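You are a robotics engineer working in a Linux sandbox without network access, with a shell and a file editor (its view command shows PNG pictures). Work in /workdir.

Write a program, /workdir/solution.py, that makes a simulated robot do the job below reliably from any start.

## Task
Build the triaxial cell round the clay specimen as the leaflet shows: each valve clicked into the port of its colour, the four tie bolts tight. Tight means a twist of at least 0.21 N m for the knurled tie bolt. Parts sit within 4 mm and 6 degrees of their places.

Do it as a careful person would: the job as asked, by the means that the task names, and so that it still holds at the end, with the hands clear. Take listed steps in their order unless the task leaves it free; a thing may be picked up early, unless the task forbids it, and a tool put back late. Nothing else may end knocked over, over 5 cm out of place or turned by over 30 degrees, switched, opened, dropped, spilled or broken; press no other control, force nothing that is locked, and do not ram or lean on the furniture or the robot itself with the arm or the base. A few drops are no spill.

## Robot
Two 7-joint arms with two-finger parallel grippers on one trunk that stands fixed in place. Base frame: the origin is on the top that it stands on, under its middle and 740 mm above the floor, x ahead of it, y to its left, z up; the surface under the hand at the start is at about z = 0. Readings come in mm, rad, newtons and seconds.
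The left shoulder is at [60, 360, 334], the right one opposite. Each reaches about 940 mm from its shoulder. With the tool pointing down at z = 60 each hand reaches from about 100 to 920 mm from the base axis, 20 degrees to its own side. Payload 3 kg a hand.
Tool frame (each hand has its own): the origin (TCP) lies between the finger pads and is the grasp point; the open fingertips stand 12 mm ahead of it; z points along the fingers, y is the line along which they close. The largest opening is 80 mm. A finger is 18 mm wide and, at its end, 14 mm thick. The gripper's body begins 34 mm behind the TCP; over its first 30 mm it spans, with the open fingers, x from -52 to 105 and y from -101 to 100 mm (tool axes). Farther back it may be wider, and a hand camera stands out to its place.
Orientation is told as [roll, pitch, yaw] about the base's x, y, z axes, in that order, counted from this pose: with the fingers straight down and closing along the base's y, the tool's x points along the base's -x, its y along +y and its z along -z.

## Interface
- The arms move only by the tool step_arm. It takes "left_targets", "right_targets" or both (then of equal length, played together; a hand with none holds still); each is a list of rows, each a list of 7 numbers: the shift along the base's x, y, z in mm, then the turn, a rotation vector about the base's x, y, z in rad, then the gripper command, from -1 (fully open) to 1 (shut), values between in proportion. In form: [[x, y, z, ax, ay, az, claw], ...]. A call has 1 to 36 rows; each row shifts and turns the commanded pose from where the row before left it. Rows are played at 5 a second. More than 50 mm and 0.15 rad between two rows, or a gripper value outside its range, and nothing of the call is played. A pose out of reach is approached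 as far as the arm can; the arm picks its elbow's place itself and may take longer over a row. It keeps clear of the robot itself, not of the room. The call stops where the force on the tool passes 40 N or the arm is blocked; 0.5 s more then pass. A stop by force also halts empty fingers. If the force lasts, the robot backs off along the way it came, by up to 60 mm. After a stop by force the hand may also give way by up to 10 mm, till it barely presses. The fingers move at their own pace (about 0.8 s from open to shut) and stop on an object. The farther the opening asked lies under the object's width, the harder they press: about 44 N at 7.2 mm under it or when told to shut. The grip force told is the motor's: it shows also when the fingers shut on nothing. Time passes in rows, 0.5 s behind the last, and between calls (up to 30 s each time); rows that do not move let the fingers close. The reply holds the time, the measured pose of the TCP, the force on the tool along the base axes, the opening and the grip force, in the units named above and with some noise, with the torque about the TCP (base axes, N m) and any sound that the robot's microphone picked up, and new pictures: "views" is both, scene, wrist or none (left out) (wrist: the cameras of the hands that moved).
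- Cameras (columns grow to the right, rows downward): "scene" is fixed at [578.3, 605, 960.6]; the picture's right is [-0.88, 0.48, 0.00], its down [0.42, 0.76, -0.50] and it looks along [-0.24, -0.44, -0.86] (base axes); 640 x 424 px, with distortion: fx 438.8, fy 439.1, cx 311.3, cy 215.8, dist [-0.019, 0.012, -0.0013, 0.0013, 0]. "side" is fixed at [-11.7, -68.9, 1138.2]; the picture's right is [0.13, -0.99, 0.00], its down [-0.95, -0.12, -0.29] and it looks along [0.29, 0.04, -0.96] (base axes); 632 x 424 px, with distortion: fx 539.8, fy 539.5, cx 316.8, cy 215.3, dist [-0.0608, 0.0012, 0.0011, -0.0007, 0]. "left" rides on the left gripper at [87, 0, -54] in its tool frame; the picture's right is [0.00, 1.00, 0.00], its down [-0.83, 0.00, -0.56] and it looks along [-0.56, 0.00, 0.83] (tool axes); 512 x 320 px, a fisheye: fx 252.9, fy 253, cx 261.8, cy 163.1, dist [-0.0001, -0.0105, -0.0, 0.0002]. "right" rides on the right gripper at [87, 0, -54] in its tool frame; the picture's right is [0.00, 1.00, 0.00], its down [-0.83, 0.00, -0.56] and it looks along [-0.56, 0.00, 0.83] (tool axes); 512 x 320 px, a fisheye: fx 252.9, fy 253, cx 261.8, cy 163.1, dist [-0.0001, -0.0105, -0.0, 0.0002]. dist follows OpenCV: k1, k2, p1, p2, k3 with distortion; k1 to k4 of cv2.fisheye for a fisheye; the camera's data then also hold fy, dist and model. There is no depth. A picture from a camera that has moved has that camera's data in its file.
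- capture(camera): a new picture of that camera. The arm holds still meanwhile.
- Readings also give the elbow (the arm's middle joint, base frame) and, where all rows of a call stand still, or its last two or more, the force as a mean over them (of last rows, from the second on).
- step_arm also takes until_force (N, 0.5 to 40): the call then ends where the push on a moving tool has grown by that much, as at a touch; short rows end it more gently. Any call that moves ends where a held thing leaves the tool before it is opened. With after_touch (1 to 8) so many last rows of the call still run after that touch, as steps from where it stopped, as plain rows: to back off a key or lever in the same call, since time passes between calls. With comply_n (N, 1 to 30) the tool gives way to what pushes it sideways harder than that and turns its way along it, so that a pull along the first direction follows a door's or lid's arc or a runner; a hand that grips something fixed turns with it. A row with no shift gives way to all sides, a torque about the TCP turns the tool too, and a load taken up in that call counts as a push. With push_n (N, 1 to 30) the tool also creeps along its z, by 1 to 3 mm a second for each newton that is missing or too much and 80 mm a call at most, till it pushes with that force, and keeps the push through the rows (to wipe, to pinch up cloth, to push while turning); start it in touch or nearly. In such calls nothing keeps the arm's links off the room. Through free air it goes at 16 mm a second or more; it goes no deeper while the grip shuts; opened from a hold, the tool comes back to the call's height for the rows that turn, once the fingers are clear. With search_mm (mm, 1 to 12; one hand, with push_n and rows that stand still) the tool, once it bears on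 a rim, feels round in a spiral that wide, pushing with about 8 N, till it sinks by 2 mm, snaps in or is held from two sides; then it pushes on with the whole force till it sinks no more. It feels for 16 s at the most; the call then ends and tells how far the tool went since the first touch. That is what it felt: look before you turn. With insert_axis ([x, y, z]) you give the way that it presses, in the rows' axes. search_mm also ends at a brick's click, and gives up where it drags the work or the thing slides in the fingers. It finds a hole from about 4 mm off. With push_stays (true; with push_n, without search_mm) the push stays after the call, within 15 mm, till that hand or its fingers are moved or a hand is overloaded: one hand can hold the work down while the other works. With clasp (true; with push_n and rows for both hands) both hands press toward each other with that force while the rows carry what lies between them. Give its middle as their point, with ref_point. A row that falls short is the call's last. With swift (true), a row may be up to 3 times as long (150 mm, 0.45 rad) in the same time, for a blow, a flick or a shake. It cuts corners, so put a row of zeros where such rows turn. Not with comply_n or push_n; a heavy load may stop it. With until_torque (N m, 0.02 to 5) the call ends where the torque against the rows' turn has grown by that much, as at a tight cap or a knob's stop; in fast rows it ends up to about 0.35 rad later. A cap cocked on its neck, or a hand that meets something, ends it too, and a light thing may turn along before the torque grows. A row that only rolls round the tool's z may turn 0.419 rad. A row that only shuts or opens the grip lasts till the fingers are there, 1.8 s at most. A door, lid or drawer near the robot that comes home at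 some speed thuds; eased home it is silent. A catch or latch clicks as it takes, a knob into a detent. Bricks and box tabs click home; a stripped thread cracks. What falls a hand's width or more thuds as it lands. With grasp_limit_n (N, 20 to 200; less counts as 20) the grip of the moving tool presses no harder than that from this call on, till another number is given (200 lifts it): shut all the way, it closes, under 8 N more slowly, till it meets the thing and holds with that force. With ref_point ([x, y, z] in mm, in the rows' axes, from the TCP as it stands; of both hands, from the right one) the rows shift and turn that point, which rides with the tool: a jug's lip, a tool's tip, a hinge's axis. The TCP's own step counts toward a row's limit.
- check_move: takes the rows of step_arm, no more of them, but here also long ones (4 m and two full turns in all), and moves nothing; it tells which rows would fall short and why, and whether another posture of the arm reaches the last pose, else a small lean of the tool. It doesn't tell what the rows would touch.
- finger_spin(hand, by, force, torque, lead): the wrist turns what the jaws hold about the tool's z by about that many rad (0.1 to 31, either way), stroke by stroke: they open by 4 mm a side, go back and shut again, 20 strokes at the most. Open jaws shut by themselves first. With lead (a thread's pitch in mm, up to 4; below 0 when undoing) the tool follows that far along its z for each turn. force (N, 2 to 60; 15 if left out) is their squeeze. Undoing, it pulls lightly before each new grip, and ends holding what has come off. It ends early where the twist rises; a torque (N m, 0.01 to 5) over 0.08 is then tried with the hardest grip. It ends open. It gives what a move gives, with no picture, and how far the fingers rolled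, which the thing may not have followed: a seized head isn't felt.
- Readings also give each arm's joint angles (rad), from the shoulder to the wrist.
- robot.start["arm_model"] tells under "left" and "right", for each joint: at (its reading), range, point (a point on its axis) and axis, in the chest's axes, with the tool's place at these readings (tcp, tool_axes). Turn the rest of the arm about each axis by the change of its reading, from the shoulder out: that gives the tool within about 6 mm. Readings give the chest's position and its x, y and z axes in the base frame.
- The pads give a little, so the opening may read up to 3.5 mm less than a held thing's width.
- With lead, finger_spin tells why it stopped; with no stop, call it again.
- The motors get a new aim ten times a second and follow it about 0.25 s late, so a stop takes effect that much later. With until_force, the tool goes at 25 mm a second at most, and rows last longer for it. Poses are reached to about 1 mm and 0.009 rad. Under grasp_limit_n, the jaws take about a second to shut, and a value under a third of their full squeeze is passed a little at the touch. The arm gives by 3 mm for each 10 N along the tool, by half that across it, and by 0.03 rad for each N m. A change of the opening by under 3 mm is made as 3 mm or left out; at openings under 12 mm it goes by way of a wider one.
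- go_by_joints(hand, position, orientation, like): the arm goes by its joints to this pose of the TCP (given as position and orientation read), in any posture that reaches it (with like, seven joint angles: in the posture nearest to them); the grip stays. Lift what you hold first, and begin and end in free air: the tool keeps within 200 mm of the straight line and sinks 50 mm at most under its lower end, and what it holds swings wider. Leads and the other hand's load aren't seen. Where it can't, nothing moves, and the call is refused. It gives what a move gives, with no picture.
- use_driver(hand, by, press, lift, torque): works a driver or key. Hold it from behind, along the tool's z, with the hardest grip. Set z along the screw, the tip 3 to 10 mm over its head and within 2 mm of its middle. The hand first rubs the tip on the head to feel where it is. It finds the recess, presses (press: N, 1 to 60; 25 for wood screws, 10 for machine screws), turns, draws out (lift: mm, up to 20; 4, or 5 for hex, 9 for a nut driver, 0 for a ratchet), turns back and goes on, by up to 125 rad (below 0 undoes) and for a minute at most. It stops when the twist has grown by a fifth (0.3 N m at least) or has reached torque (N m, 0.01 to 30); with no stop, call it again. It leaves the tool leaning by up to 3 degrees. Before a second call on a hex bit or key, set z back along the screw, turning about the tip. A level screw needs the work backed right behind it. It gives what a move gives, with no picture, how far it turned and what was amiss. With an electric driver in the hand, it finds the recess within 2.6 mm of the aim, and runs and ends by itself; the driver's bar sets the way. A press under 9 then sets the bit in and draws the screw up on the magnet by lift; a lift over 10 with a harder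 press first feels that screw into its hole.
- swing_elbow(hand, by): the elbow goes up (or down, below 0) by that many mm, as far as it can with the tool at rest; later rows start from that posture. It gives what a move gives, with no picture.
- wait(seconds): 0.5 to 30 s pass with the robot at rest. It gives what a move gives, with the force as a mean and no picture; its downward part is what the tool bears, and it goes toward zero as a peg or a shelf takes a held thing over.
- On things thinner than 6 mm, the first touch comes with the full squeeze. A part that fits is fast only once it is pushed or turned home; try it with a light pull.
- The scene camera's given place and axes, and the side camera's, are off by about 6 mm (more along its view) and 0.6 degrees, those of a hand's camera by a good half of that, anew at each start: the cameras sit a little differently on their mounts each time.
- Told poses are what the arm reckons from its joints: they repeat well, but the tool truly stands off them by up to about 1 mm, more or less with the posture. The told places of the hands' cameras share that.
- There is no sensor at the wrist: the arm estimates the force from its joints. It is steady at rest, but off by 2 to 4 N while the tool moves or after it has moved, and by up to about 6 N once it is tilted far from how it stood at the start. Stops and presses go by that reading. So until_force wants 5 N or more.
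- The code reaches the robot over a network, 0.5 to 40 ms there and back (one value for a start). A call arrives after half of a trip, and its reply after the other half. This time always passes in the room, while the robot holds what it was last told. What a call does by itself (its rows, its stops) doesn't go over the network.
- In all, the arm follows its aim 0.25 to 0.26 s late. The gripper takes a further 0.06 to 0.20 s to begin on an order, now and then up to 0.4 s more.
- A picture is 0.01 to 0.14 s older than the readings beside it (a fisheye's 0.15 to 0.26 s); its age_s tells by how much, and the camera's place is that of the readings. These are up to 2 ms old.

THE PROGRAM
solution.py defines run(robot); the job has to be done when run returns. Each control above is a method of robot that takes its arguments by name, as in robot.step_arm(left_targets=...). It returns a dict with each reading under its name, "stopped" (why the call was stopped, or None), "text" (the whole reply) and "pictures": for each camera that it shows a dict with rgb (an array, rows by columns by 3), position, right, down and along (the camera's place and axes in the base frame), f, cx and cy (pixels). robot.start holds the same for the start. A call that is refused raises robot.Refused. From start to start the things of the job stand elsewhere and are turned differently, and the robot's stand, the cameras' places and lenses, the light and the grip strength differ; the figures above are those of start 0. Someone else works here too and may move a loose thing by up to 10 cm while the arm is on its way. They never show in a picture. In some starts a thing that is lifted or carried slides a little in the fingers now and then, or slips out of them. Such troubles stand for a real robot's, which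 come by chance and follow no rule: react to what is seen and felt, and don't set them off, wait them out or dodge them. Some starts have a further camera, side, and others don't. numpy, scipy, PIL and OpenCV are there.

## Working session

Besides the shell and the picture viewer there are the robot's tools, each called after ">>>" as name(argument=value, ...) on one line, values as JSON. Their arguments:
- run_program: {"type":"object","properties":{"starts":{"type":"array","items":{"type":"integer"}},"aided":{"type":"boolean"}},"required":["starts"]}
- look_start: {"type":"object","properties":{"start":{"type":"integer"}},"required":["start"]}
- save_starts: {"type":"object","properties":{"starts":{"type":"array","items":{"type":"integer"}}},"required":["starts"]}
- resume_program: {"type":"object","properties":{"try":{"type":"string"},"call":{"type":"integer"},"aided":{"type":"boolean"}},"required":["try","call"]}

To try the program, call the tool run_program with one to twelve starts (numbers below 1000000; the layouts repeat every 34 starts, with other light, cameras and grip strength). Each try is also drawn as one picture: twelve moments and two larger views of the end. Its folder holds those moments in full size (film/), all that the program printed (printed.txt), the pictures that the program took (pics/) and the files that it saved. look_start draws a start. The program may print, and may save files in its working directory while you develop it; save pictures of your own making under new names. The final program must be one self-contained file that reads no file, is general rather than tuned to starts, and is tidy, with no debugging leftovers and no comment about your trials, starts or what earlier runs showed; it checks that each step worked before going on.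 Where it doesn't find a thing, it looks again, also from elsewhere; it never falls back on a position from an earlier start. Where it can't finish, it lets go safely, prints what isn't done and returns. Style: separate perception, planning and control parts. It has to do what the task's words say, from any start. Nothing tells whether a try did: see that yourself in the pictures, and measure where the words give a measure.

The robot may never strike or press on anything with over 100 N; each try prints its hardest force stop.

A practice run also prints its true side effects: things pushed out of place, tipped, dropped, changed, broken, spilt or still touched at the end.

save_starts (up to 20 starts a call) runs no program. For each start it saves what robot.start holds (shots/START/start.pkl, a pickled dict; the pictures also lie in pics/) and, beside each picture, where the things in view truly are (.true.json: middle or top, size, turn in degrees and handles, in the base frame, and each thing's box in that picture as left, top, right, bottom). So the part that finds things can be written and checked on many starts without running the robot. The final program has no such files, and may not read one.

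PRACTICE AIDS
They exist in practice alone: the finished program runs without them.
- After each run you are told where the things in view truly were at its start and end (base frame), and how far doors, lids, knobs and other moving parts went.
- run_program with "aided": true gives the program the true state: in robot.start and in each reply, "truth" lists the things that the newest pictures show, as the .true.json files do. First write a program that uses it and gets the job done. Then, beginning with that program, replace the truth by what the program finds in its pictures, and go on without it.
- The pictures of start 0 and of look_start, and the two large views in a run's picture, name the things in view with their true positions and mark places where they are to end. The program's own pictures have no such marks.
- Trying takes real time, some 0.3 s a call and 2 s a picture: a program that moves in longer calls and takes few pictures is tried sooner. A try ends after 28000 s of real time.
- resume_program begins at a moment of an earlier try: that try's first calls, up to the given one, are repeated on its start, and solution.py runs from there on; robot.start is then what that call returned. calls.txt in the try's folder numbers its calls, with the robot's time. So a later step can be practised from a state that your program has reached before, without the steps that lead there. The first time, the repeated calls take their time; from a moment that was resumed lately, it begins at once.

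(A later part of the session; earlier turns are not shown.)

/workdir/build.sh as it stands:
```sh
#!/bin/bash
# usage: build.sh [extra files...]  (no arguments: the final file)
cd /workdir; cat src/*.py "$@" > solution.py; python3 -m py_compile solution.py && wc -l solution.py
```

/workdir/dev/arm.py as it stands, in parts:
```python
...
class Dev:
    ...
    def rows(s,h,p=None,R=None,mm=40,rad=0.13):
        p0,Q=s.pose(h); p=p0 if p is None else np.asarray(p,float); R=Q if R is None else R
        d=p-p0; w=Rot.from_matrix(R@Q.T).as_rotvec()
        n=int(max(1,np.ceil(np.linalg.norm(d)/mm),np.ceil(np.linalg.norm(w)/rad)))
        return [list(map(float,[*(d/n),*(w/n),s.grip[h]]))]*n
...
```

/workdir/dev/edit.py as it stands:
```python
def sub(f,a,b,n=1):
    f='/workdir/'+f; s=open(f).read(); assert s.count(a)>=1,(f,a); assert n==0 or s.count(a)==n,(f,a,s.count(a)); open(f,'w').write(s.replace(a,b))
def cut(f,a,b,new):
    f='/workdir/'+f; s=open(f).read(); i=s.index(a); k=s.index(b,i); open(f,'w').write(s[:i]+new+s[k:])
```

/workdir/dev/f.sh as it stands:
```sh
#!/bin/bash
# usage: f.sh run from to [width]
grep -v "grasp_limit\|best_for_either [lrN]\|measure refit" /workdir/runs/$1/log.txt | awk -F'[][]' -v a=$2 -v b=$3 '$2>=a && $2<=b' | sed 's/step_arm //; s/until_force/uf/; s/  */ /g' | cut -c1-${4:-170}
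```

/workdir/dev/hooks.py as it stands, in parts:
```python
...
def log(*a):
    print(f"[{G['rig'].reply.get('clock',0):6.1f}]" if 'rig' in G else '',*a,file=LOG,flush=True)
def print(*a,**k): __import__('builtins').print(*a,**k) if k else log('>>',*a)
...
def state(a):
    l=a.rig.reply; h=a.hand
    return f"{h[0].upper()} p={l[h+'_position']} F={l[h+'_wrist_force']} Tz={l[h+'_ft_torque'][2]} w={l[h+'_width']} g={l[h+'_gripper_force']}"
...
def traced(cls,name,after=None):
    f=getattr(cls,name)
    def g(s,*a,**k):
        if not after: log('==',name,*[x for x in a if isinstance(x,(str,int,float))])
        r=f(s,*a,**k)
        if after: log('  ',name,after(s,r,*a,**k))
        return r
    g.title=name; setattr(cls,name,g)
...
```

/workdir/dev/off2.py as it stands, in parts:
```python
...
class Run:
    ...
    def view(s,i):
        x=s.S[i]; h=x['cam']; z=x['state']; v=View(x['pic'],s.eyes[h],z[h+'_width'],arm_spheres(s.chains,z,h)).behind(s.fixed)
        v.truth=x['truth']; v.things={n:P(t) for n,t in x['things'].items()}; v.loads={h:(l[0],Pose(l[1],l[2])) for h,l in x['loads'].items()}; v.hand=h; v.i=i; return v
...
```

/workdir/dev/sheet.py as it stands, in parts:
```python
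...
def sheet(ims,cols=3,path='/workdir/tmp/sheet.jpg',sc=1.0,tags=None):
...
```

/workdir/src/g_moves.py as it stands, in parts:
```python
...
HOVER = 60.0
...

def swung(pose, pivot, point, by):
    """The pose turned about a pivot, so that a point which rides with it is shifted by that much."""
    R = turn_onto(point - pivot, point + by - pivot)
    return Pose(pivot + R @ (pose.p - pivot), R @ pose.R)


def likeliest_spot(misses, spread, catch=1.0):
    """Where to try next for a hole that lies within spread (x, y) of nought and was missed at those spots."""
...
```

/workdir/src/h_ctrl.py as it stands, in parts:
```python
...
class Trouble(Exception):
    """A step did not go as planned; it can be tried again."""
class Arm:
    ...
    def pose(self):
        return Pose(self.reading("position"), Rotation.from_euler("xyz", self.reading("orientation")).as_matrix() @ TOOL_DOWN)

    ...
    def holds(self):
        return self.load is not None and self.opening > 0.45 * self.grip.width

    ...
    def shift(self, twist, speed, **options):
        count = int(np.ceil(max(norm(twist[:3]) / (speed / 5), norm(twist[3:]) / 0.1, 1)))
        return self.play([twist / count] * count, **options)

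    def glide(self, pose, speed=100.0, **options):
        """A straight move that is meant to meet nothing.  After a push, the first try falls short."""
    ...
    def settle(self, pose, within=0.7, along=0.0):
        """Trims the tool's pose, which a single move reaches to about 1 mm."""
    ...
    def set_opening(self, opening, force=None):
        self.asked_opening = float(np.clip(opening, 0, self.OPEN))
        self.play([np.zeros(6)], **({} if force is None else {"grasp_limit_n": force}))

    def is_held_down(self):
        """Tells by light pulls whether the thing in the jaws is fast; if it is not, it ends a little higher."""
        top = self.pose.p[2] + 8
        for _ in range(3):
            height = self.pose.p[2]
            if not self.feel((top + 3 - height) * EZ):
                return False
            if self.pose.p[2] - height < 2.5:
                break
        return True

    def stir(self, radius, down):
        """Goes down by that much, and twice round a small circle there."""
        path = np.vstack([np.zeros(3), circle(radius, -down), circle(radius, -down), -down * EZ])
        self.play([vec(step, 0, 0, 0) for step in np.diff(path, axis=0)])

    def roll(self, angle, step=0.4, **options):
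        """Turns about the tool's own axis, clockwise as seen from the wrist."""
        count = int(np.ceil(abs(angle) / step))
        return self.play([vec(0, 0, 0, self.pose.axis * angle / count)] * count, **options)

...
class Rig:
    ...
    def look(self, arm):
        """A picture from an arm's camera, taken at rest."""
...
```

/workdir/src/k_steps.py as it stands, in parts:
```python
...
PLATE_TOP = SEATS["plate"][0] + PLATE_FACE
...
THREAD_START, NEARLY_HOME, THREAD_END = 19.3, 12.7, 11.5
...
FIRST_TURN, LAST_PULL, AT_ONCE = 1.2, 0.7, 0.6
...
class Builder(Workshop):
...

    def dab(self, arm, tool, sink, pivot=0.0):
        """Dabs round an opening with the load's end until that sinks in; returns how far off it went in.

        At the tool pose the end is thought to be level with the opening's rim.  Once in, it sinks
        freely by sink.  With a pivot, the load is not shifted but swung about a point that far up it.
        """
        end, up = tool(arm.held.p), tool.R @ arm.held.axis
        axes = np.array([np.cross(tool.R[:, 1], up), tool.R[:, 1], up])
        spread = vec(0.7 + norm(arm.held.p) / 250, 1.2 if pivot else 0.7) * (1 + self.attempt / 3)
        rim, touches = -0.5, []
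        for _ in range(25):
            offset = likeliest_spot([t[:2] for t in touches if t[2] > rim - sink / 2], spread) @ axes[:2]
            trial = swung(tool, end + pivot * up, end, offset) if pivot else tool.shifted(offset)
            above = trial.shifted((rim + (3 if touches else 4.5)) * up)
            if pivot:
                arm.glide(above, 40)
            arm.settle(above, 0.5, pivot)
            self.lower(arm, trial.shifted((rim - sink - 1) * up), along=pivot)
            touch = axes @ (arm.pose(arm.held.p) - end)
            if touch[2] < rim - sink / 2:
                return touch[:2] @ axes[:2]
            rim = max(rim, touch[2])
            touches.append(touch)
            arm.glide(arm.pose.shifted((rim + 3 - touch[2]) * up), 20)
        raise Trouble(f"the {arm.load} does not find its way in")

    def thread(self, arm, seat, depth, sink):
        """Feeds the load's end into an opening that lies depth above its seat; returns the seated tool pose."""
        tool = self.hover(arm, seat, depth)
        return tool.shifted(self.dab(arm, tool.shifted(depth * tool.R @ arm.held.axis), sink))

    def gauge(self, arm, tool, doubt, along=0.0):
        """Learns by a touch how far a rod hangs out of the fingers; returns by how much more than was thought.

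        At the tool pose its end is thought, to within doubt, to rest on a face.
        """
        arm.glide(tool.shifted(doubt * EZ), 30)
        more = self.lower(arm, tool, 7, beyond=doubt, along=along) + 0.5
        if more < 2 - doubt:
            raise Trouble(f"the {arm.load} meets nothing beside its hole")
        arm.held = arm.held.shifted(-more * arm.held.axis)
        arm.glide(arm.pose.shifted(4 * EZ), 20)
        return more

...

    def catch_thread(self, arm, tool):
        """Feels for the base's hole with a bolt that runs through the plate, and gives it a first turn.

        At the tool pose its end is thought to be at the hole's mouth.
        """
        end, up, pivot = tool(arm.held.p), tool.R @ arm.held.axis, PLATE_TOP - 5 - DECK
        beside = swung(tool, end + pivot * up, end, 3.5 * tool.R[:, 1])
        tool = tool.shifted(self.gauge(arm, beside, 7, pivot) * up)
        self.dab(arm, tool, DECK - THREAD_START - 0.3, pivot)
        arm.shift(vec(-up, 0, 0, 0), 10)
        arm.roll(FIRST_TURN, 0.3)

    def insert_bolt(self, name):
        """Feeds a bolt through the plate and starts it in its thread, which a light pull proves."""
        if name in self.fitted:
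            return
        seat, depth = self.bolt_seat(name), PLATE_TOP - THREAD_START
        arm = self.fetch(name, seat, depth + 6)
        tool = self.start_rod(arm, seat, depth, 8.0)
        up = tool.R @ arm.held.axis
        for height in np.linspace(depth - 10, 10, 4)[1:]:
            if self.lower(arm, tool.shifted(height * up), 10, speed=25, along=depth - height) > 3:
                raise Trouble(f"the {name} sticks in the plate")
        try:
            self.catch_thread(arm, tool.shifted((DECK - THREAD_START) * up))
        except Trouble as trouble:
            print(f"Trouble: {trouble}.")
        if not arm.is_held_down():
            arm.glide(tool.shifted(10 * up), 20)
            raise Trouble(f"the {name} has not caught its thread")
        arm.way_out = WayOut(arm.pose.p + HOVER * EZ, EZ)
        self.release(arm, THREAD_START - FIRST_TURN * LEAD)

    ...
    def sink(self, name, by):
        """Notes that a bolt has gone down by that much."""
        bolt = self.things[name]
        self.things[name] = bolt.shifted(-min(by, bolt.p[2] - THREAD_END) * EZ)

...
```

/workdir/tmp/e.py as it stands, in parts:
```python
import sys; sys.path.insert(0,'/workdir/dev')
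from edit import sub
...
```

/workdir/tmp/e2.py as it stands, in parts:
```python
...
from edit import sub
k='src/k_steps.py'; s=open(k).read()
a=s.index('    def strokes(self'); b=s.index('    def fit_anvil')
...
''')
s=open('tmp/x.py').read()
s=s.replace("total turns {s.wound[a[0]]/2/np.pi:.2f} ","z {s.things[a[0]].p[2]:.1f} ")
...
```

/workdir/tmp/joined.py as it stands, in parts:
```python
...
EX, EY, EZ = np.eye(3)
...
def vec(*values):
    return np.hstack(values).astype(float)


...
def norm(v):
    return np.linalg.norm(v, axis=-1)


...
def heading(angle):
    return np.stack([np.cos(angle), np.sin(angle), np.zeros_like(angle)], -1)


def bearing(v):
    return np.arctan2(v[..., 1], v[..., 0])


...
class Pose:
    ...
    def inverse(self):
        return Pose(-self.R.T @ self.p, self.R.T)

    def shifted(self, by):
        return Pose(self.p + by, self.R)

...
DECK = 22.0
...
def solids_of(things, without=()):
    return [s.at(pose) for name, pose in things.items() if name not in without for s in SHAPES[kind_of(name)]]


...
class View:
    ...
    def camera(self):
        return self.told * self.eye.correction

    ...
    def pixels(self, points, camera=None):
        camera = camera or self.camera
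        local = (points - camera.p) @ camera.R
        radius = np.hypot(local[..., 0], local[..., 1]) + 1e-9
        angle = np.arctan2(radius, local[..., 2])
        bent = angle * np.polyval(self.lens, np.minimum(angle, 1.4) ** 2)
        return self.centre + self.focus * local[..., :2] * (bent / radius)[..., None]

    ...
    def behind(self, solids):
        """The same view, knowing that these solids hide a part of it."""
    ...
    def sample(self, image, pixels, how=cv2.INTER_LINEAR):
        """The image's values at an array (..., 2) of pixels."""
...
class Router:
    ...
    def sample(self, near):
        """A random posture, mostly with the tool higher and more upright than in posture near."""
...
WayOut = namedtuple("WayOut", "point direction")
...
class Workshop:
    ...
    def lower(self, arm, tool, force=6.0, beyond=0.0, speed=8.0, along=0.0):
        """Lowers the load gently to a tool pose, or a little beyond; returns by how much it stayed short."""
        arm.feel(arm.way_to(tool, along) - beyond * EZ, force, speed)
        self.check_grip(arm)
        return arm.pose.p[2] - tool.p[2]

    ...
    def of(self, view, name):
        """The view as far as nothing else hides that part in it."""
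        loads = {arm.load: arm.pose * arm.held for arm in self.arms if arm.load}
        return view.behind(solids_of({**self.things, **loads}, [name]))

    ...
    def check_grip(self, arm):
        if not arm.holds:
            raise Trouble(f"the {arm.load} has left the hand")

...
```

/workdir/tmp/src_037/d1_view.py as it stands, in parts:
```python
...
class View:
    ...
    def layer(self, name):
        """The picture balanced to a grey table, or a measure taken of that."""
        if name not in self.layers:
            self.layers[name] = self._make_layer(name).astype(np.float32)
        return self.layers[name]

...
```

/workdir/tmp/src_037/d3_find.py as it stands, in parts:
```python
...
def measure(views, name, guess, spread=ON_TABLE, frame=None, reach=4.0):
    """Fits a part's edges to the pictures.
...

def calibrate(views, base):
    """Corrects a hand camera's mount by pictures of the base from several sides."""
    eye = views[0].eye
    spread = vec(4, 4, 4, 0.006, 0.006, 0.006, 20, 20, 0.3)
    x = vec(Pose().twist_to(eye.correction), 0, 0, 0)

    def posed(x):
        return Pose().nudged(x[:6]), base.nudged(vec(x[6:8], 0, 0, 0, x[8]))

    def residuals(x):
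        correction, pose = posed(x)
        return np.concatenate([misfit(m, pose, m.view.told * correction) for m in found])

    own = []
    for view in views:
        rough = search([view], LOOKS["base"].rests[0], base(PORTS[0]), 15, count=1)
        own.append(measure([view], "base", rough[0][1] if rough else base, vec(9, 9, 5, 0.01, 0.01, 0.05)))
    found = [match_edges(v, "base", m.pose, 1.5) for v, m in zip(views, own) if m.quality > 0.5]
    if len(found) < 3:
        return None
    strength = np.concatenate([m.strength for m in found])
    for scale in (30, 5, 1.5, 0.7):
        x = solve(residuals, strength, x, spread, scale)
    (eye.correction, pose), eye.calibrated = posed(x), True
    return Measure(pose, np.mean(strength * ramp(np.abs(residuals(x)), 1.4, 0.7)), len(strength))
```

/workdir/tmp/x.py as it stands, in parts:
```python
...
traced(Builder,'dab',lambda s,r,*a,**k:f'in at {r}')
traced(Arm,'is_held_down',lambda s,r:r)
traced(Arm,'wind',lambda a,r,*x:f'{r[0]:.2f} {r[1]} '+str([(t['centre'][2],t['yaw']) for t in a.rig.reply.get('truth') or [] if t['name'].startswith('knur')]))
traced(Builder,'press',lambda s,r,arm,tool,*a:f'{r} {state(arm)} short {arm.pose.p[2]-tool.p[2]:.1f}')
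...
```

```bash
cd /workdir; cat dev/edit.py; sed -n 1,167p src/d2_looks.py
```

```text
def sub(f,a,b,n=1):
    f='/workdir/'+f; s=open(f).read(); assert s.count(a)>=1,(f,a); assert n==0 or s.count(a)==n,(f,a,s.count(a)); open(f,'w').write(s.replace(a,b))
def cut(f,a,b,new):
    f='/workdir/'+f; s=open(f).read(); i=s.index(a); k=s.index(b,i); open(f,'w').write(s[:i]+new+s[k:])
# ============================================================================
# Perception: what the parts look like
# ============================================================================

def outline(x, y, z):
    corners = [vec(x[i], y[j], z) for i, j in ((0, 0), (1, 0), (1, 1), (0, 1))]
    return list(zip(corners, corners[1:] + corners[:1]))


def box_edges(solid):
    (x, y, z) = np.array([solid.pose.p - solid.half, solid.pose.p + solid.half]).T
    return outline(x, y, z[0]) + outline(x, y, z[1])


def grid(x, y, z):
    return np.array(list(itertools.product(*map(np.atleast_1d, (x, y, z)))), float)


def trace(rims, lines, spacing):
    """Points along level circles (radius, centre) and straight lines, with their directions."""
    points, tangents = [np.zeros((0, 3))], [np.zeros((0, 3))]
    for radius, centre in rims:
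        spokes = circle(1, 0, int(np.clip(2 * np.pi * radius / spacing, 10, 120)))
        points.append(radius * spokes + (centre if np.ndim(centre) else centre * EZ))
        tangents.append(np.cross(EZ, spokes))
    for a, b in lines:
        a, b = vec(a), vec(b)
        count = int(np.clip(norm(b - a) / spacing, 3, 50))
        points.append(np.linspace(a, b, count + 2)[1:-1])
        tangents.append(np.tile(unit(b - a), (count, 1)))
    return np.vstack(points), np.vstack(tangents)


# A way for a part to lie, turned by up to swing either way, and the clues that give it away.
# A clue is (paint, points) that have that paint, ("not " + paint, points), or
# ("edge", points, directions).  The search goes through them in their order.
Rest = namedtuple("Rest", "pose swing clues")


class Look:
    """A part's edges, for measuring its pose, and its rests, the usual one first, for searching."""

    def __init__(self, rests, rims=(), walls=(), lines=(), least=0.55):
        self.rests, self.rims, self.walls, self.lines, self.least = rests, list(rims), walls, list(lines), least

    def edges(self, eye, spacing):
        """Edge points and directions as seen from a point in the part's frame."""
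        lines = list(self.lines)
        for radius, bottom, top in self.walls:
            if norm(eye[:2]) > 1.5 * radius:
                for side in (1, -1):
                    foot = radius * heading(bearing(eye) + side * np.arccos(radius / norm(eye[:2])))
                    lines.append((foot + bottom * EZ, foot + top * EZ))
        return trace(self.rims, lines, spacing)


def edge_clue(rims=(), lines=(), spacing=8):
    return ("edge", *trace(rims, lines, spacing))


def upright(clues, height=0.0, swing=0.0):
    return Rest(Pose(height * EZ), swing, clues)


def on_its_side(kind, clues=(), slope=0.0):
    sections = TURNED[kind]
    radius, bottom, top = sections[-1]
    sides = [(vec(0, s * r, a), vec(0, s * r, b)) for r, a, b in sections for s in (1, -1)]
    edges = edge_clue(lines=sides + [(vec(0, -radius, top), vec(0, radius, top))], spacing=max(top / 12, 4))
    R = turn(EY * (np.pi / 2 - slope))
    return Rest(Pose(radius * EZ - bottom * R[2, 2] * EZ - top / 2 * R[0, 2] * EX, R), np.pi, [*clues, edges])


def on_its_head(kind, clues=()):
    radius, bottom, top = TURNED[kind][-1]
    return Rest(Pose(top * EZ, turn(EY * np.pi)), 0.0, [*clues, edge_clue([(radius, bottom)], spacing=4)])


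def painted(paint, radius, bottom, top):
    """Clues to a section of a round part that lies on its side."""
    along = np.linspace(bottom, top, 5)[[2, 1, 3]]
    return [(paint, grid(0, (0, -0.6 * radius, 0.6 * radius), along)),
            ("not " + paint, np.vstack([grid(0, (-radius - 7, radius + 7), along[1:]), grid(0, (-6, 6), top + 7)]))]


def valve_look(colour):
    head, beside = painted(colour, *TURNED["valve"][-1])
    body = ("yellow", grid(0, (-4, 4), (16, 22, 28)))
    lying = on_its_side("valve", [head, body, (beside[0], np.vstack([beside[1], grid(0, 0, (2, 6))]))], np.radians(5))
    upended = on_its_head("valve", [(colour, circle(8.5, 36, 8)), ("yellow", circle(6, 13, 6)), (beside[0], circle(22, 40, 8))])
    return Look([lying, upended], [(8, 47), (9.8, 45), (9.8, 32), (8, 11.8), (2.5, 0)], [(4, 3, 12), (8, 12, 32), (9.8, 32, 45)])


def block_look(kind, holes, patches):
    edges = box_edges(SHAPES[kind][0])
    return Look([upright([("wood", patches), edge_clue(lines=edges[4:], spacing=15)], swing=np.pi / 2)], holes, lines=edges)


def leaflet_look():
    sides = [LEAFLET_FACE([a, b]) for a, b in outline((0, 297), (-210, 210), 0)]
    margin = LEAFLET_FACE(np.vstack([grid(8, (0, -100, 100), 0), grid((12, 90), (-203, 203), 0)]))
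    beside = np.vstack([grid(-14, (0, -100, 100, -200, 200), 0), LEAFLET_FACE(grid((12, 60), (-230, 230), 0))])
    clues = [("paper", margin), ("not paper", beside), edge_clue(lines=sides[3:], spacing=25),
             edge_clue(lines=sides[::2], spacing=20)]
    return Look([upright(clues, swing=0.6)], lines=sides, least=0.45)


def base_look():
    deck = box_edges(SHAPES["base"][0])
    discs = [(13.7, p + 0.6 * EZ) for p in PORTS]
    holes = [(4.1, p + DECK * EZ) for p in BOLT_HOLES]
    clues = [(colour, p + circle(10, 0, 6)) for colour, p in zip(COLOURS, PORTS)]
    clues += [edge_clue(discs + holes), edge_clue(lines=deck[4:], spacing=15)]
    return Look([upright(clues, swing=np.pi)], discs + holes + [(4.2, p + 0.5 * EZ) for p in PORTS], lines=deck)


def plate_look():
    face = box_edges(SHAPES["plate"][0])[4:]
    holes = [(4.6, p + PLATE_FACE * EZ) for p in BOLT_HOLES]
    clues = [("blue", circle(38, PLATE_FACE, 8)), ("not blue", circle(8, 40, 4)),
             edge_clue(lines=face, spacing=12), edge_clue(holes + [(16, 46)])]
    return Look([upright(clues, swing=np.pi)], holes + [(16, 46), (7.1, 46), (16, PLATE_FACE)], [(16, PLATE_FACE, 46)], face)


def make_looks():
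    ring = [("red", circle(43, 3, 16)), ("not red", circle(31, 3, 8)), edge_clue([(46.5, 3), (39.5, 3)])]
    stone = [("cream", circle(12, 6, 6)), ("not cream", circle(28, 6, 8)), edge_clue([(19, 6.4)], spacing=5)]
    specimen = [("brown", circle(12, 70, 6)), ("brown", circle(12, 8, 6)), edge_clue([(19, 76)], spacing=5)]
    cap = [edge_clue([(19, 21)], spacing=6), edge_clue([(8.85, 21)], spacing=4), ("grey", circle(13, 21, 6))]
    chamber = [edge_clue([(46, z)], spacing=12) for z in (115.7, 25, 140)]
    bolt = [("yellow", circle(8, 185, 6)), edge_clue([(14, 191)], spacing=4)]
    streaks = [edge_clue(lines=[(vec(0, y, 0), vec(0, y, 115)) for y in ys], spacing=s) for ys, s in (((0,), 12), ((-3, 3), 5))]
    piston = [*streaks, ("not edgy", grid(0, (-3, 0, 3), (-7, -11, 122, 126))), ("not wood", grid(0, (-4, 4), (10, 57, 105)))]
    anvil = [("dark", circle(7, 16, 6)), ("not dark", circle(28, 11, 8))]
    return {
        "base": base_look(),
        "plate": plate_look(),
        "leaflet": leaflet_look(),
        "tray": block_look("tray", [], grid((0, -10, 115, -115), (40, -40), 8)),
        "valve stand": block_look("valve stand", [(4.8, p) for p in grid((-57, -19, 19, 57), 0, 22)],
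                                  grid((0, -78, 78), (13, -13), 22)),
        "bolt rack": block_look("bolt rack", [], grid((0, -115, 115, 60, -60), (20, -20), 50)),
        **{f"valve {colour}": valve_look(colour) for colour in COLOURS},
        "ring": Look([upright(ring, 17), upright(ring)], [(46.5, 4.7), (39.9, 4.7)]),
        "stone": Look([upright(stone, 17), upright(stone)], [(19, 6.4), (19, 0)]),
        "specimen": Look([upright(specimen), on_its_side("specimen", painted("brown", 19, 0, 76))],
                         [(19, 76), (19, 0)], [(19, 0, 76)]),
        "cap": Look([upright(cap), on_its_head("cap", cap[2:]), on_its_side("cap")],
                    [(19, 21), (8.85, 21), (19, 0)], [(19, 0, 21)]),
        "chamber": Look([upright(chamber)], [(46, z) for z in (0, 25, 35.5, 105.7, 115.7, 140)], [(46, 0, 140)], least=0.4),
        "bolt": Look([upright(bolt, 6), on_its_side("bolt", painted("yellow", 13, 174, 191), 0.06)],
                     [(13.55, 191), (13.55, 177), (7.9, 168)], [(13.55, 177, 191), (3.9, 0, 167)]),
        "piston": Look([upright([edge_clue([(5.5, 114.5)], spacing=2)], 6), on_its_side("piston", piston)],
                       [(4.5, 115), (6, 113.5)], [(6, 3, 113)]),
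        "anvil": Look([upright(anvil + [edge_clue([(12.5, 20)], spacing=4)]), on_its_head("anvil", anvil),
                       on_its_side("anvil", painted("dark", 13, 0, 22))],
                      [(13, 0), (13, 19.5), (10.5, 22)], [(13, 0, 19.5)]),
    }


LOOKS = make_looks()


def look_of(name):
    return LOOKS.get(name) or LOOKS.get(kind_of(name))
```

```bash
cd /workdir; rm -rf tmp/src_038; cp -r src tmp/src_038; cat > /tmp/e1.py <<'E'
import sys; sys.path.insert(0,'/workdir/dev')
from edit import *
sub('src/d3_find.py','''def calibrate(views, base):''','''def droop(view, name, held):
    """How much lower than thought a bolt seems to hang between the jaws."""
    tool = view.tool
    fits = [measure([view], name, tool * held.shifted(z * EZ), vec(0, 1, 2, 0.003, 0, 0), tool, 4) for z in range(-2, 12, 2)]
    return (tool.inverse() * max(fits, key=lambda fit: fit.quality).pose).p[2] - held.p[2]


def calibrate(views, base):''')
sub('src/h_ctrl.py','''        return self.load is not None and self.opening > 0.45 * self.grip.width''','''        return self.load is not None and self.asked_opening == 0 and self.opening > 0.45 * self.grip.width''')
cut('src/h_ctrl.py','    def is_held_down(self):','    def stir(','''    def starts_thread(self, angle):
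        """Presses a screw down and gives it a first turn; tells by a light pull whether it is fast now."""
        start = self.pose
        self.shift(vec(2 * start.axis, 0, 0, 0), 10)
        self.roll(angle, 0.3)
        self.shift(vec(-5 * start.axis, 0, 0, 0), 10)
        return self.pose.p[2] < start.p[2] + 1.3

''')
cut('src/k_steps.py','    def dab(self','    def thread(','''    def dab(self, arm, tool, sink):
        """Dabs round an opening with the load's end until that sinks in; returns how far off it went in.

        At the tool pose the end is thought to be level with the opening's rim.  Once in, it sinks freely by sink.
        """
        end, axes = tool(arm.held.p), axes_at(tool, arm.held)
        spread = vec(0.7 + norm(arm.held.p) / 250, 0.7) * (1 + self.attempt / 3)
        rim, touches, up = -0.5, [], axes[2]
        for _ in range(25):
            trial = tool.shifted(likeliest_spot([t[:2] for t in touches if t[2] > rim - sink / 2], spread) @ axes[:2])
            arm.settle(trial.shifted((rim + (3 if touches else 4.5)) * up), 0.5)
            self.lower(arm, trial.shifted((rim - sink - 1) * up))
            touch = axes @ (arm.pose(arm.held.p) - end)
            if touch[2] < rim - sink / 2:
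                return touch[:2] @ axes[:2]
            rim = max(rim, touch[2])
            touches.append(touch)
            arm.glide(arm.pose.shifted((rim + 3 - touch[2]) * up), 20)
        raise Trouble(f"the {arm.load} does not find its way in")

''')
sub('src/k_steps.py','def gauge(self, arm, tool, doubt, along=0.0):','def gauge(self, arm, tool, doubt):')
sub('src/k_steps.py','beyond=doubt, along=along)','beyond=doubt)')
cut('src/k_steps.py','    def catch_thread(','    def insert_bolt(','''    def catch_thread(self, arm, tool, seeming):
        """Lets a bolt that runs through the plate sink into the base's hole, and starts it in the thread.

        It sinks by its own weight, since a gripped bolt that meets the hole's edge can jolt the specimen.
        At the tool pose its end is thought to be level with the deck; seeming is its droop when it has not sunk.
        """
        end, axes, pivot = tool(arm.held.p), axes_at(tool, arm.held), PLATE_TOP - 5 - DECK
        misses, up = [], axes[2]
        for _ in range(12):
            offset = likeliest_spot(misses, vec(1.5, 1.2), 1.6) @ axes[:2]
            above = swung(tool, end + pivot * up, end, offset).shifted(2 * up)
            arm.glide(above.shifted(up), 20)
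            arm.settle(above, 0.5, pivot)
            self.check_grip(arm)
            spot = axes @ (arm.pose(arm.held.p) - end)
            arm.set_opening(arm.grip.release)
            sunk = droop(self.of(self.rig.look(arm), arm.load), arm.load, arm.held) - seeming
            arm.glide(arm.pose.shifted(-np.clip(sunk, 0, 8) * up), 20)
            arm.set_opening(0)
            if spot[2] - sunk > (THREAD_START - DECK) / 2:
                misses.append(spot[:2])
                arm.glide(arm.pose.shifted(2 * up), 20)
            elif arm.starts_thread(FIRST_TURN):
                return
        arm.glide(tool.shifted(10 * up), 20)
        raise Trouble(f"the {arm.load} does not catch its thread")

''')
cut('src/k_steps.py','''        up = tool.R @ arm.held.axis
        for height in np.linspace''','''        arm.way_out = WayOut(arm.pose.p + HOVER''','''        up, seeming = tool.R @ arm.held.axis, droop(self.of(self.rig.look(arm), name), name, arm.held)
        for height in np.linspace(depth - 10, 10, 4)[1:]:
            if self.lower(arm, tool.shifted(height * up), 10, speed=25, along=depth - height) > 3:
                raise Trouble(f"the {name} sticks in the plate")
        self.catch_thread(arm, tool.shifted((DECK - THREAD_START) * up), seeming)
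''')
sub('src/k_steps.py','starts it in its thread, which a light pull proves."""','starts it in its thread."""')
sub('src/g_moves.py','''def swung(pose''','''def axes_at(tool, held):
    """Directions across the jaws, along their closing and up the load, as rows."""
    up = tool.R @ held.axis
    return np.array([np.cross(tool.R[:, 1], up), tool.R[:, 1], up])


def swung(pose''')
sub('tmp/x.py',"traced(Arm,'is_held_down',lambda s,r:r)","""traced(Arm,'starts_thread',lambda s,r,*a:f'{r} {state(s)}')
_droop=droop
def droop(view,name,held):
    r=_droop(view,name,held); T=[t for t in view.truth or [] if t['name'].startswith('knur') and norm(np.array(t['centre'])[:2]-view.tool.p[:2])<20]
    log('   droop',f'#{view.index} {r:.2f} end',view.tool(held.p).round(1),'truly',[(t['centre'][:2],t['centre'][2]-95.5) for t in T]); return r""")
E
python3 /tmp/e1.py; grep -n "asked_opening" src/*.py | cut -c1-150; cat dev/off2.py | head -40
```

```text
src/h_ctrl.py:20:        self.asked_opening = self.OPEN
src/h_ctrl.py:46:        return self.load is not None and self.asked_opening == 0 and self.opening > 0.45 * self.grip.width
src/h_ctrl.py:71:        rows = [[*map(float, twist), 1 - 2 * self.asked_opening / self.OPEN] for twist in twists]
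src/h_ctrl.py:111:        self.asked_opening = float(np.clip(opening, 0, self.OPEN))
src/j_job.py:413:            if not arm.load and arm.asked_opening == 0:
from off import *
def P(t): return Pose(*t)
class Run:
    def __init__(s,pat):
        s.d=d=sorted(glob.glob('/workdir/runs/'+pat))[-1]
        s.S=pickle.load(open(d+'/shots.pkl','rb')); s.st=pickle.load(open(d+'/start.pkl','rb')); e=pickle.load(open(d+'/end.pkl','rb'))
        s.things={n:P(t) for n,t in e['things'].items()}
        s.chains={h:Chain(s.st,h) for h in('left','right')}; s.eyes={h:Eye() for h in s.chains}
        for x in s.S: s.eyes[x['cam']].note(s.tool(x),x['pic'])
        for h,y in s.eyes.items(): y.correction=P(e['eyes'][h][:2]); y.white=e['eyes'][h][2]; y.calibrated=True
        s.fixed=MAST+robot_solids(s.chains['left'])+robot_solids(s.chains['right'])
    def tool(s,x,h=None):
        z=x['state']; h=h or x['cam']; return Pose(z[h+'_position'],Rotation.from_euler('xyz',z[h+'_orientation']).as_matrix()@TOOL_DOWN)
    def view(s,i):
        x=s.S[i]; h=x['cam']; z=x['state']; v=View(x['pic'],s.eyes[h],z[h+'_width'],arm_spheres(s.chains,z,h)).behind(s.fixed)
        v.truth=x['truth']; v.things={n:P(t) for n,t in x['things'].items()}; v.loads={h:(l[0],Pose(l[1],l[2])) for h,l in x['loads'].items()}; v.hand=h; v.i=i; return v
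    def truth(s,idx):
        T={}
        for i in idx:
            for t in s.S[i]['truth'] or []: T[(t['name'],tuple(t['centre']))]=t
        return list(T.values())
```

```bash
cd /workdir; ./build.sh >/dev/null; cd dev; cat > t_droop.py <<'E'
from off2 import *
import time
for pat in sys.argv[1:]:
    r=Run(pat); out=[]
    for i,x in enumerate(r.S):
        l=x['loads'].get(x['cam'])
        if not l or not l[0].startswith('bolt') or x['tag']!='aim': continue
        v=r.view(i); n,h=v.loads[v.hand]; v=v.behind(solids_of(v.things,[n])); t=time.time()
        d=[droop(v,n,h.shifted(-k*EZ))-k for k in(0,1,2,3.3,4.7,7)]
        out.append(f"#{i} {np.mean(d):.1f}±{np.ptp(d):.1f}")
    print(pat,' '.join(out),round(time.time()-t,2))
E
python3 t_droop.py 038_start0 038_start7 038_start12 038_start24 038_start25 036_start21 036_start22 036_start23 036_start26 036_start27 036_start29
```

```text
Traceback (most recent call last):
  File "/workdir/dev/t_droop.py", line 3, in <module>
    for pat in sys.argv[1:]:
               ^^^
NameError: name 'sys' is not defined. Did you forget to import 'sys'?
```

```bash
cd /workdir/dev; sed -i 's/^import time/import time,sys/' t_droop.py; python3 t_droop.py 038_start0 038_start7 038_start12 038_start24 038_start25 036_start21 036_start22 036_start23 036_start26 036_start27 036_start29
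```

```text
038_start0 #111 -0.3±0.0 #112 -0.2±0.0 #114 0.1±0.0 #115 0.2±0.0 #117 0.2±0.6 #118 -0.1±0.7 #120 -0.4±0.1 #121 -0.3±0.1 0.35
038_start7 #100 0.7±0.7 #101 0.9±0.2 #103 -0.3±0.0 #104 -0.3±0.4 #105 0.6±11.4 #106 3.2±0.8 #108 -0.1±1.3 #109 -0.2±0.0 #111 -0.6±0.5 #112 -0.3±0.1 0.33
038_start12 #107 -0.1±0.1 #108 -0.3±0.2 #117 -0.2±0.0 #118 -0.1±0.0 #120 -0.6±0.2 #121 -0.5±0.0 #123 0.2±0.0 #124 0.1±0.0 0.32
038_start24 #83 -0.3±0.0 #84 -0.3±0.1 #86 1.1±0.0 #87 1.0±0.0 #89 -0.5±0.0 #90 1.1±0.0 #92 -0.8±7.2 #93 0.3±0.0 0.31
038_start25 #104 -1.1±0.5 #105 -0.7±0.5 #107 -0.8±0.0 #108 -0.6±1.0 #110 0.4±0.0 #111 0.4±0.0 #113 -0.9±0.1 #114 -0.4±0.8 0.32
036_start21 #85 -0.6±0.0 #86 -0.5±0.0 #88 0.4±0.2 #89 0.4±0.4 #91 -0.1±0.0 #92 -0.1±0.0 #94 0.1±0.2 #95 0.2±0.1 0.32
036_start22 #89 -0.1±0.2 #90 0.0±0.0 #92 -2.3±7.9 #93 0.7±0.0 #95 0.3±0.1 #96 0.3±0.1 #98 -1.1±9.0 #99 0.3±0.0 0.31
036_start23 #99 -1.0±0.0 #100 -1.0±0.0 #103 -0.5±1.1 #104 -0.7±0.9 #106 -0.8±0.7 #107 -0.5±0.6 #109 -0.9±0.0 #110 -0.6±0.2 0.31
036_start26 #103 0.4±0.5 #104 0.6±0.4 #106 5.4±8.5 #107 -0.9±0.4 #109 -0.1±0.0 #110 0.1±0.1 #112 0.1±0.2 #113 -0.0±0.1 0.33
036_start27 #85 -0.4±0.0 #86 -0.2±0.0 #88 -0.4±0.0 #89 -0.3±0.0 #91 -0.3±0.0 #92 -0.3±0.1 #94 -0.1±0.1 #95 -0.2±0.0 0.33
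036_start29 #86 -0.2±0.4 #87 -2.6±9.4 #89 0.2±0.1 #90 0.1±0.1 #92 -0.2±0.0 #93 -0.6±0.5 #94 -1.8±14.8 #95 -1.6±14.7 #97 0.1±0.0 #98 0.2±0.1 #101 -0.1±0.2 #102 -0.1±0.1 0.33
```

```bash
cd /workdir/dev; grep -n "def layer" -B2 -A32 ../src/d1_view.py | cut -d- -f2- | head -70; cat > t_dv.py <<'E'
from off2 import *
ims=[]
for pat,i in(('036_start22',92),('036_start22',98),('036_start26',106),('036_start29',87),('036_start29',94),('038_start24',92)):
    v=Run(pat).view(i); rgb=Run(pat).S[i]['pic']['rgb'][190:,190:335]
    y=(v.layer('yellow')[190:,190:335]*255).astype(np.uint8)
    ims.append(cv2.resize(np.vstack([rgb[...,::-1],np.dstack([y]*3)]),None,fx=1.6,fy=1.6))
cv2.imwrite('/workdir/tmp/sheet.jpg',np.hstack(ims))
E
python3 t_dv.py
```

```text
        return np.median(self.rgb[self.clear], axis=0)

128:    def layer(self, name):
        """The picture balanced to a grey table, or a measure taken of that."""
        if name not in self.layers:
            self.layers[name] = self._make_layer(name).astype(np.float32)
        return self.layers[name]

    def _make_layer(self, name):
        if name == "balanced":
            image = self.rgb / self.eye.white
            grey = self.clear & (np.ptp(image, axis=-1) < 0.12 * image.max(-1))
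            return image / np.percentile(image[grey] if grey.any() else image, 60)
        if name == "contrast":
            red, green, blue = np.moveaxis(np.sqrt(self.layer("balanced") + 0.05), -1, 0)
            return cv2.GaussianBlur(np.dstack([(red + green + blue) / 1.5, 1.5 * (red - green), red + green - 2 * blue]), None, 0.7)
        if name == "grain":
            dx, dy = (cv2.Sobel(self.layer("contrast"), -1, *order, scale=1 / 8) for order in ((1, 0), (0, 1)))
            tensor = cv2.GaussianBlur(np.dstack([dot(dx, dx) - dot(dy, dy), 2 * dot(dx, dy), dot(dx, dx) + dot(dy, dy)]), None, 0.8)
            return tensor[..., :2] / (tensor[..., 2:] + 0.025 ** 2)
        if name == "edgy":
            return norm(self.layer("grain"))
        if name == "hsv":
            return cv2.cvtColor(cv2.GaussianBlur(self.layer("balanced"), None, 0.7), cv2.COLOR_RGB2HSV)
        hue, saturation, value = np.moveaxis(self.layer("hsv"), -1, 0)
        measures = ((hue + 60) % 360 - 60, saturation, value)
        match = 1.0
        for measure, (low, high), soft in zip(measures, PAINTS[name], (4, 0.07, 0.15)):
            match = match * ramp(measure, low - soft, low) * ramp(measure, high + soft, high)
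        return match


class Eye:
    """A hand's camera: where it is said to sit on the tool, and how far off that is."""
```

View /workdir/tmp/sheet.jpg

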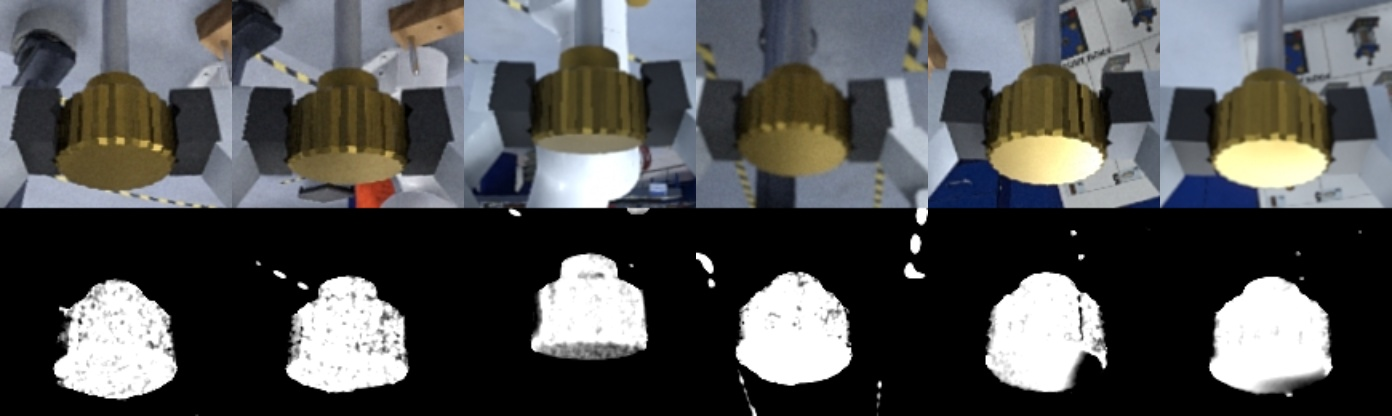

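```bash
cd /workdir; cat > /tmp/e1.py <<'E'
import sys; sys.path.insert(0,'/workdir/dev')
from edit import *
cut('src/d3_find.py','def droop(','def calibrate(','''def droop(view, bolt):
    """How much lower than that pose a bolt seems to be, by where its brass collar ends."""
    facing = heading(bearing(bolt.inverse()(view.camera.p)))
    drops, across = np.arange(-7, 16, 0.1), np.outer(np.linspace(-2, 2, 7), np.cross(EZ, facing))
    points = 7.9 * facing + np.outer(168 - drops, EZ)[:, None] + across
    brass = view.sample(view.layer("yellow"), view.pixels(bolt(points))).mean(1)
    return drops[np.cumsum(brass - 0.4).argmax()]


''')
sub('src/k_steps.py','''            spot = axes @ (arm.pose(arm.held.p) - end)
            arm.set_opening(arm.grip.release)
            sunk = droop(self.of(self.rig.look(arm), arm.load), arm.load, arm.held) - seeming
''','''            bolt = arm.pose * arm.held
            arm.set_opening(arm.grip.release)
            spot, sunk = axes @ (bolt.p - end), droop(self.rig.look(arm), bolt) - seeming
''')
sub('src/k_steps.py','droop(self.of(self.rig.look(arm), name), name, arm.held)','droop(self.rig.look(arm), arm.pose * arm.held)')
cut('tmp/x.py','def droop(view','\n'+"traced(Arm,'wind'",'''def droop(view,b):
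    r=_droop(view,b); T=[t for t in view.truth or [] if t['name'].startswith('knur') and norm(np.array(t['centre'])[:2]-view.tool.p[:2])<20]
    log('   droop',f'#{view.index} {r:.2f} end',b.p.round(1),'truly',[(t['centre'][:2],t['centre'][2]-95.5) for t in T]); return r''')
sub('dev/t_droop.py','droop(v,n,h.shifted(-k*EZ))','droop(v,v.tool*h.shifted(-k*EZ))')
E
python3 /tmp/e1.py; ./build.sh >/dev/null; cd dev; python3 t_droop.py 038_start0 038_start7 038_start12 038_start24 038_start25 036_start21 036_start22 036_start23 036_start26 036_start27 036_start29 | sed 's/±0.[01]//g'
```

```text
038_start0 #111 -0.9 #112 -0.9 #114 -0.6 #115 -0.7 #117 -0.2 #118 -0.0 #120 -0.4 #121 -0.3 0.03
038_start7 #100 0.3 #101 0.2 #103 -1.0 #104 -0.7 #105 2.4 #106 2.2 #108 -0.3 #109 -0.5 #111 -0.6 #112 -0.6 0.03
038_start12 #107 -0.4 #108 -0.4 #117 -0.3 #118 -0.3 #120 -0.8 #121 -0.7 #123 -0.4 #124 -0.5 0.03
038_start24 #83 -1.1 #84 -0.9 #86 0.1 #87 -0.0 #89 0.1 #90 0.2 #92 -0.1 #93 -0.2 0.03
038_start25 #104 -1.2 #105 -1.3 #107 -0.5 #108 -0.7 #110 -0.4 #111 -0.4 #113 -0.6 #114 -0.8 0.02
036_start21 #85 -1.1 #86 -0.9 #88 -0.3 #89 -0.1 #91 -0.8 #92 -0.6 #94 -0.4 #95 -0.1 0.03
036_start22 #89 -0.5 #90 -0.5 #92 -0.0 #93 0.2 #95 -0.0 #96 -0.4 #98 -0.5±0.7 #99 -0.5±0.7 0.03
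036_start23 #99 -0.9±0.7 #100 -0.9±0.7 #103 -0.6 #104 -0.9 #106 -0.9 #107 -1.0 #109 -0.4 #110 -0.4 0.03
036_start26 #103 0.3 #104 0.1 #106 -0.9±1.3 #107 -0.9±1.3 #109 -0.6 #110 -0.7 #112 -0.4 #113 -0.3 0.03
036_start27 #85 -1.2 #86 -1.1 #88 -1.2 #89 -1.0 #91 -0.9 #92 -0.8 #94 -0.9 #95 -0.9 0.03
036_start29 #86 -0.5 #87 -0.5 #89 0.1 #90 -0.0 #92 -0.9 #93 -0.7 #94 -4.5 #95 -4.5 #97 1.7 #98 1.6 #101 -0.5 #102 -0.5 0.03
```

```bash
cd /workdir; cat dev/offplan.py | head -90; dev/f.sh 038_start4 925 980 200 | tail -12
```

```text
from off2 import *
class FakeRobot:
    class Refused(Exception): pass
    def __init__(s,r):
        s.start=dict(r.st); s.start['pictures']={h:next(x['pic'] for x in r.S if x['cam']==h) for h in r.chains}
def shop(r,things=None):
    j=Builder(FakeRobot(r)); j.things.update(things or r.things)
    for a in j.arms:
        a.eye=r.eyes[a.hand]
    j.parked={h:PARKING[0] for h in r.chains}; j.best_for_either=lambda o,n:j.best_plan(j.arms,o,[n])
    return j
def blockers(j,arm,tool,opening,without=()):
    car=arm.carried(opening,False); c=tool(car[:,:3]); out={}
    S={n:solids_of({n:p}) for n,p in j.things.items() if n not in without}; S['mast']=MAST; S['feet']=robot_solids(j.arms[0].chain)+robot_solids(j.arms[1].chain)
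    for n,ss in S.items():
        g=np.min([s.distance(c)-car[:,3] for s in ss],0); k=g.argmin()
        if g[k]<8: out[n]=(round(g[k],1),car[k,:3].round().tolist())
    return out
def topview(j,size=1.0):
    im=np.full((int(760*size),int(1400*size),3),230,np.uint8)
    f=lambda P:(np.c_[700-P[:,1],700-P[:,0]]*size).astype(np.int32)
    S=[(n,s) for n,p in j.things.items() for s in solids_of({n:p})]+[('',s) for s in MAST[:2]+robot_solids(j.arms[0].chain)+robot_solids(j.arms[1].chain)]
    for n,s in S:
        P=np.vstack([s.pose(c*s.half+circle(s.rounding,0,16)) for c in itertools.product((1,-1),repeat=3)])
        col={'valve red':(0,0,255),'valve blue':(255,0,0),'valve green':(0,160,0),'valve yellow':(0,190,220)}.get(n,(60,60,60))
        if n=='leaflet': P=j.things[n](grid((0,180),(-212,212),0))
        cv2.polylines(im,[cv2.convexHull(f(P))],True,col,1,cv2.LINE_AA)
    return im
if __name__=='__main__':
    import sys
    r=Run(sys.argv[1]); j=shop(r,r.view(28).things)
    for n in VALVES:
        o=grasps(n,j.things[n]); p=j.best_for_either(o,[n],28); print(n,p and (p.hand,round(p.cost,1)),blockers(j,j.arms[0],o[0].way[0],28,[n]))
    cv2.imwrite('/workdir/tmp/sheet.jpg',topview(j,0.8))
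[ 952.2] lower short 0.1 end off [ 0.1 -0.3 0.1] end [237.3 151. 161.1]
[ 955.6] around plate #90 q0.88 n332 moved [0.2 0. 0. ] err [0.5 0. 0. ] tilt 0.0/0 yaw 0.1
[ 955.6] inspect plate ok
[ 955.6] == insert_bolt bolt 1
[ 969.6] around bolt 1 #91 q0.94 n93 moved [-1.3 -0.3 0. ] err [99.1 -3.9 -0.5] tilt 0.0/0
[ 969.6] reach_for bolt 1 grasps left cost 0.6 own 0.0 park -0.5 able ['left', 'right']
[ 974.2] {'uf': 9} L p=[337.7, -209.7, 190.5] F=[-0.9, 0.2, 1.2] Tz=0.01 w=42.2 g=0.1 
[ 977.5] >> Trouble: the left hand has no room to fit the bolt 1.
[ 977.5] == recover
[ 979.5] == insert_bolt bolt 1
[ 979.5] >> Trouble: the left hand has no room to fit the bolt 1.
[ 979.5] == recover
```

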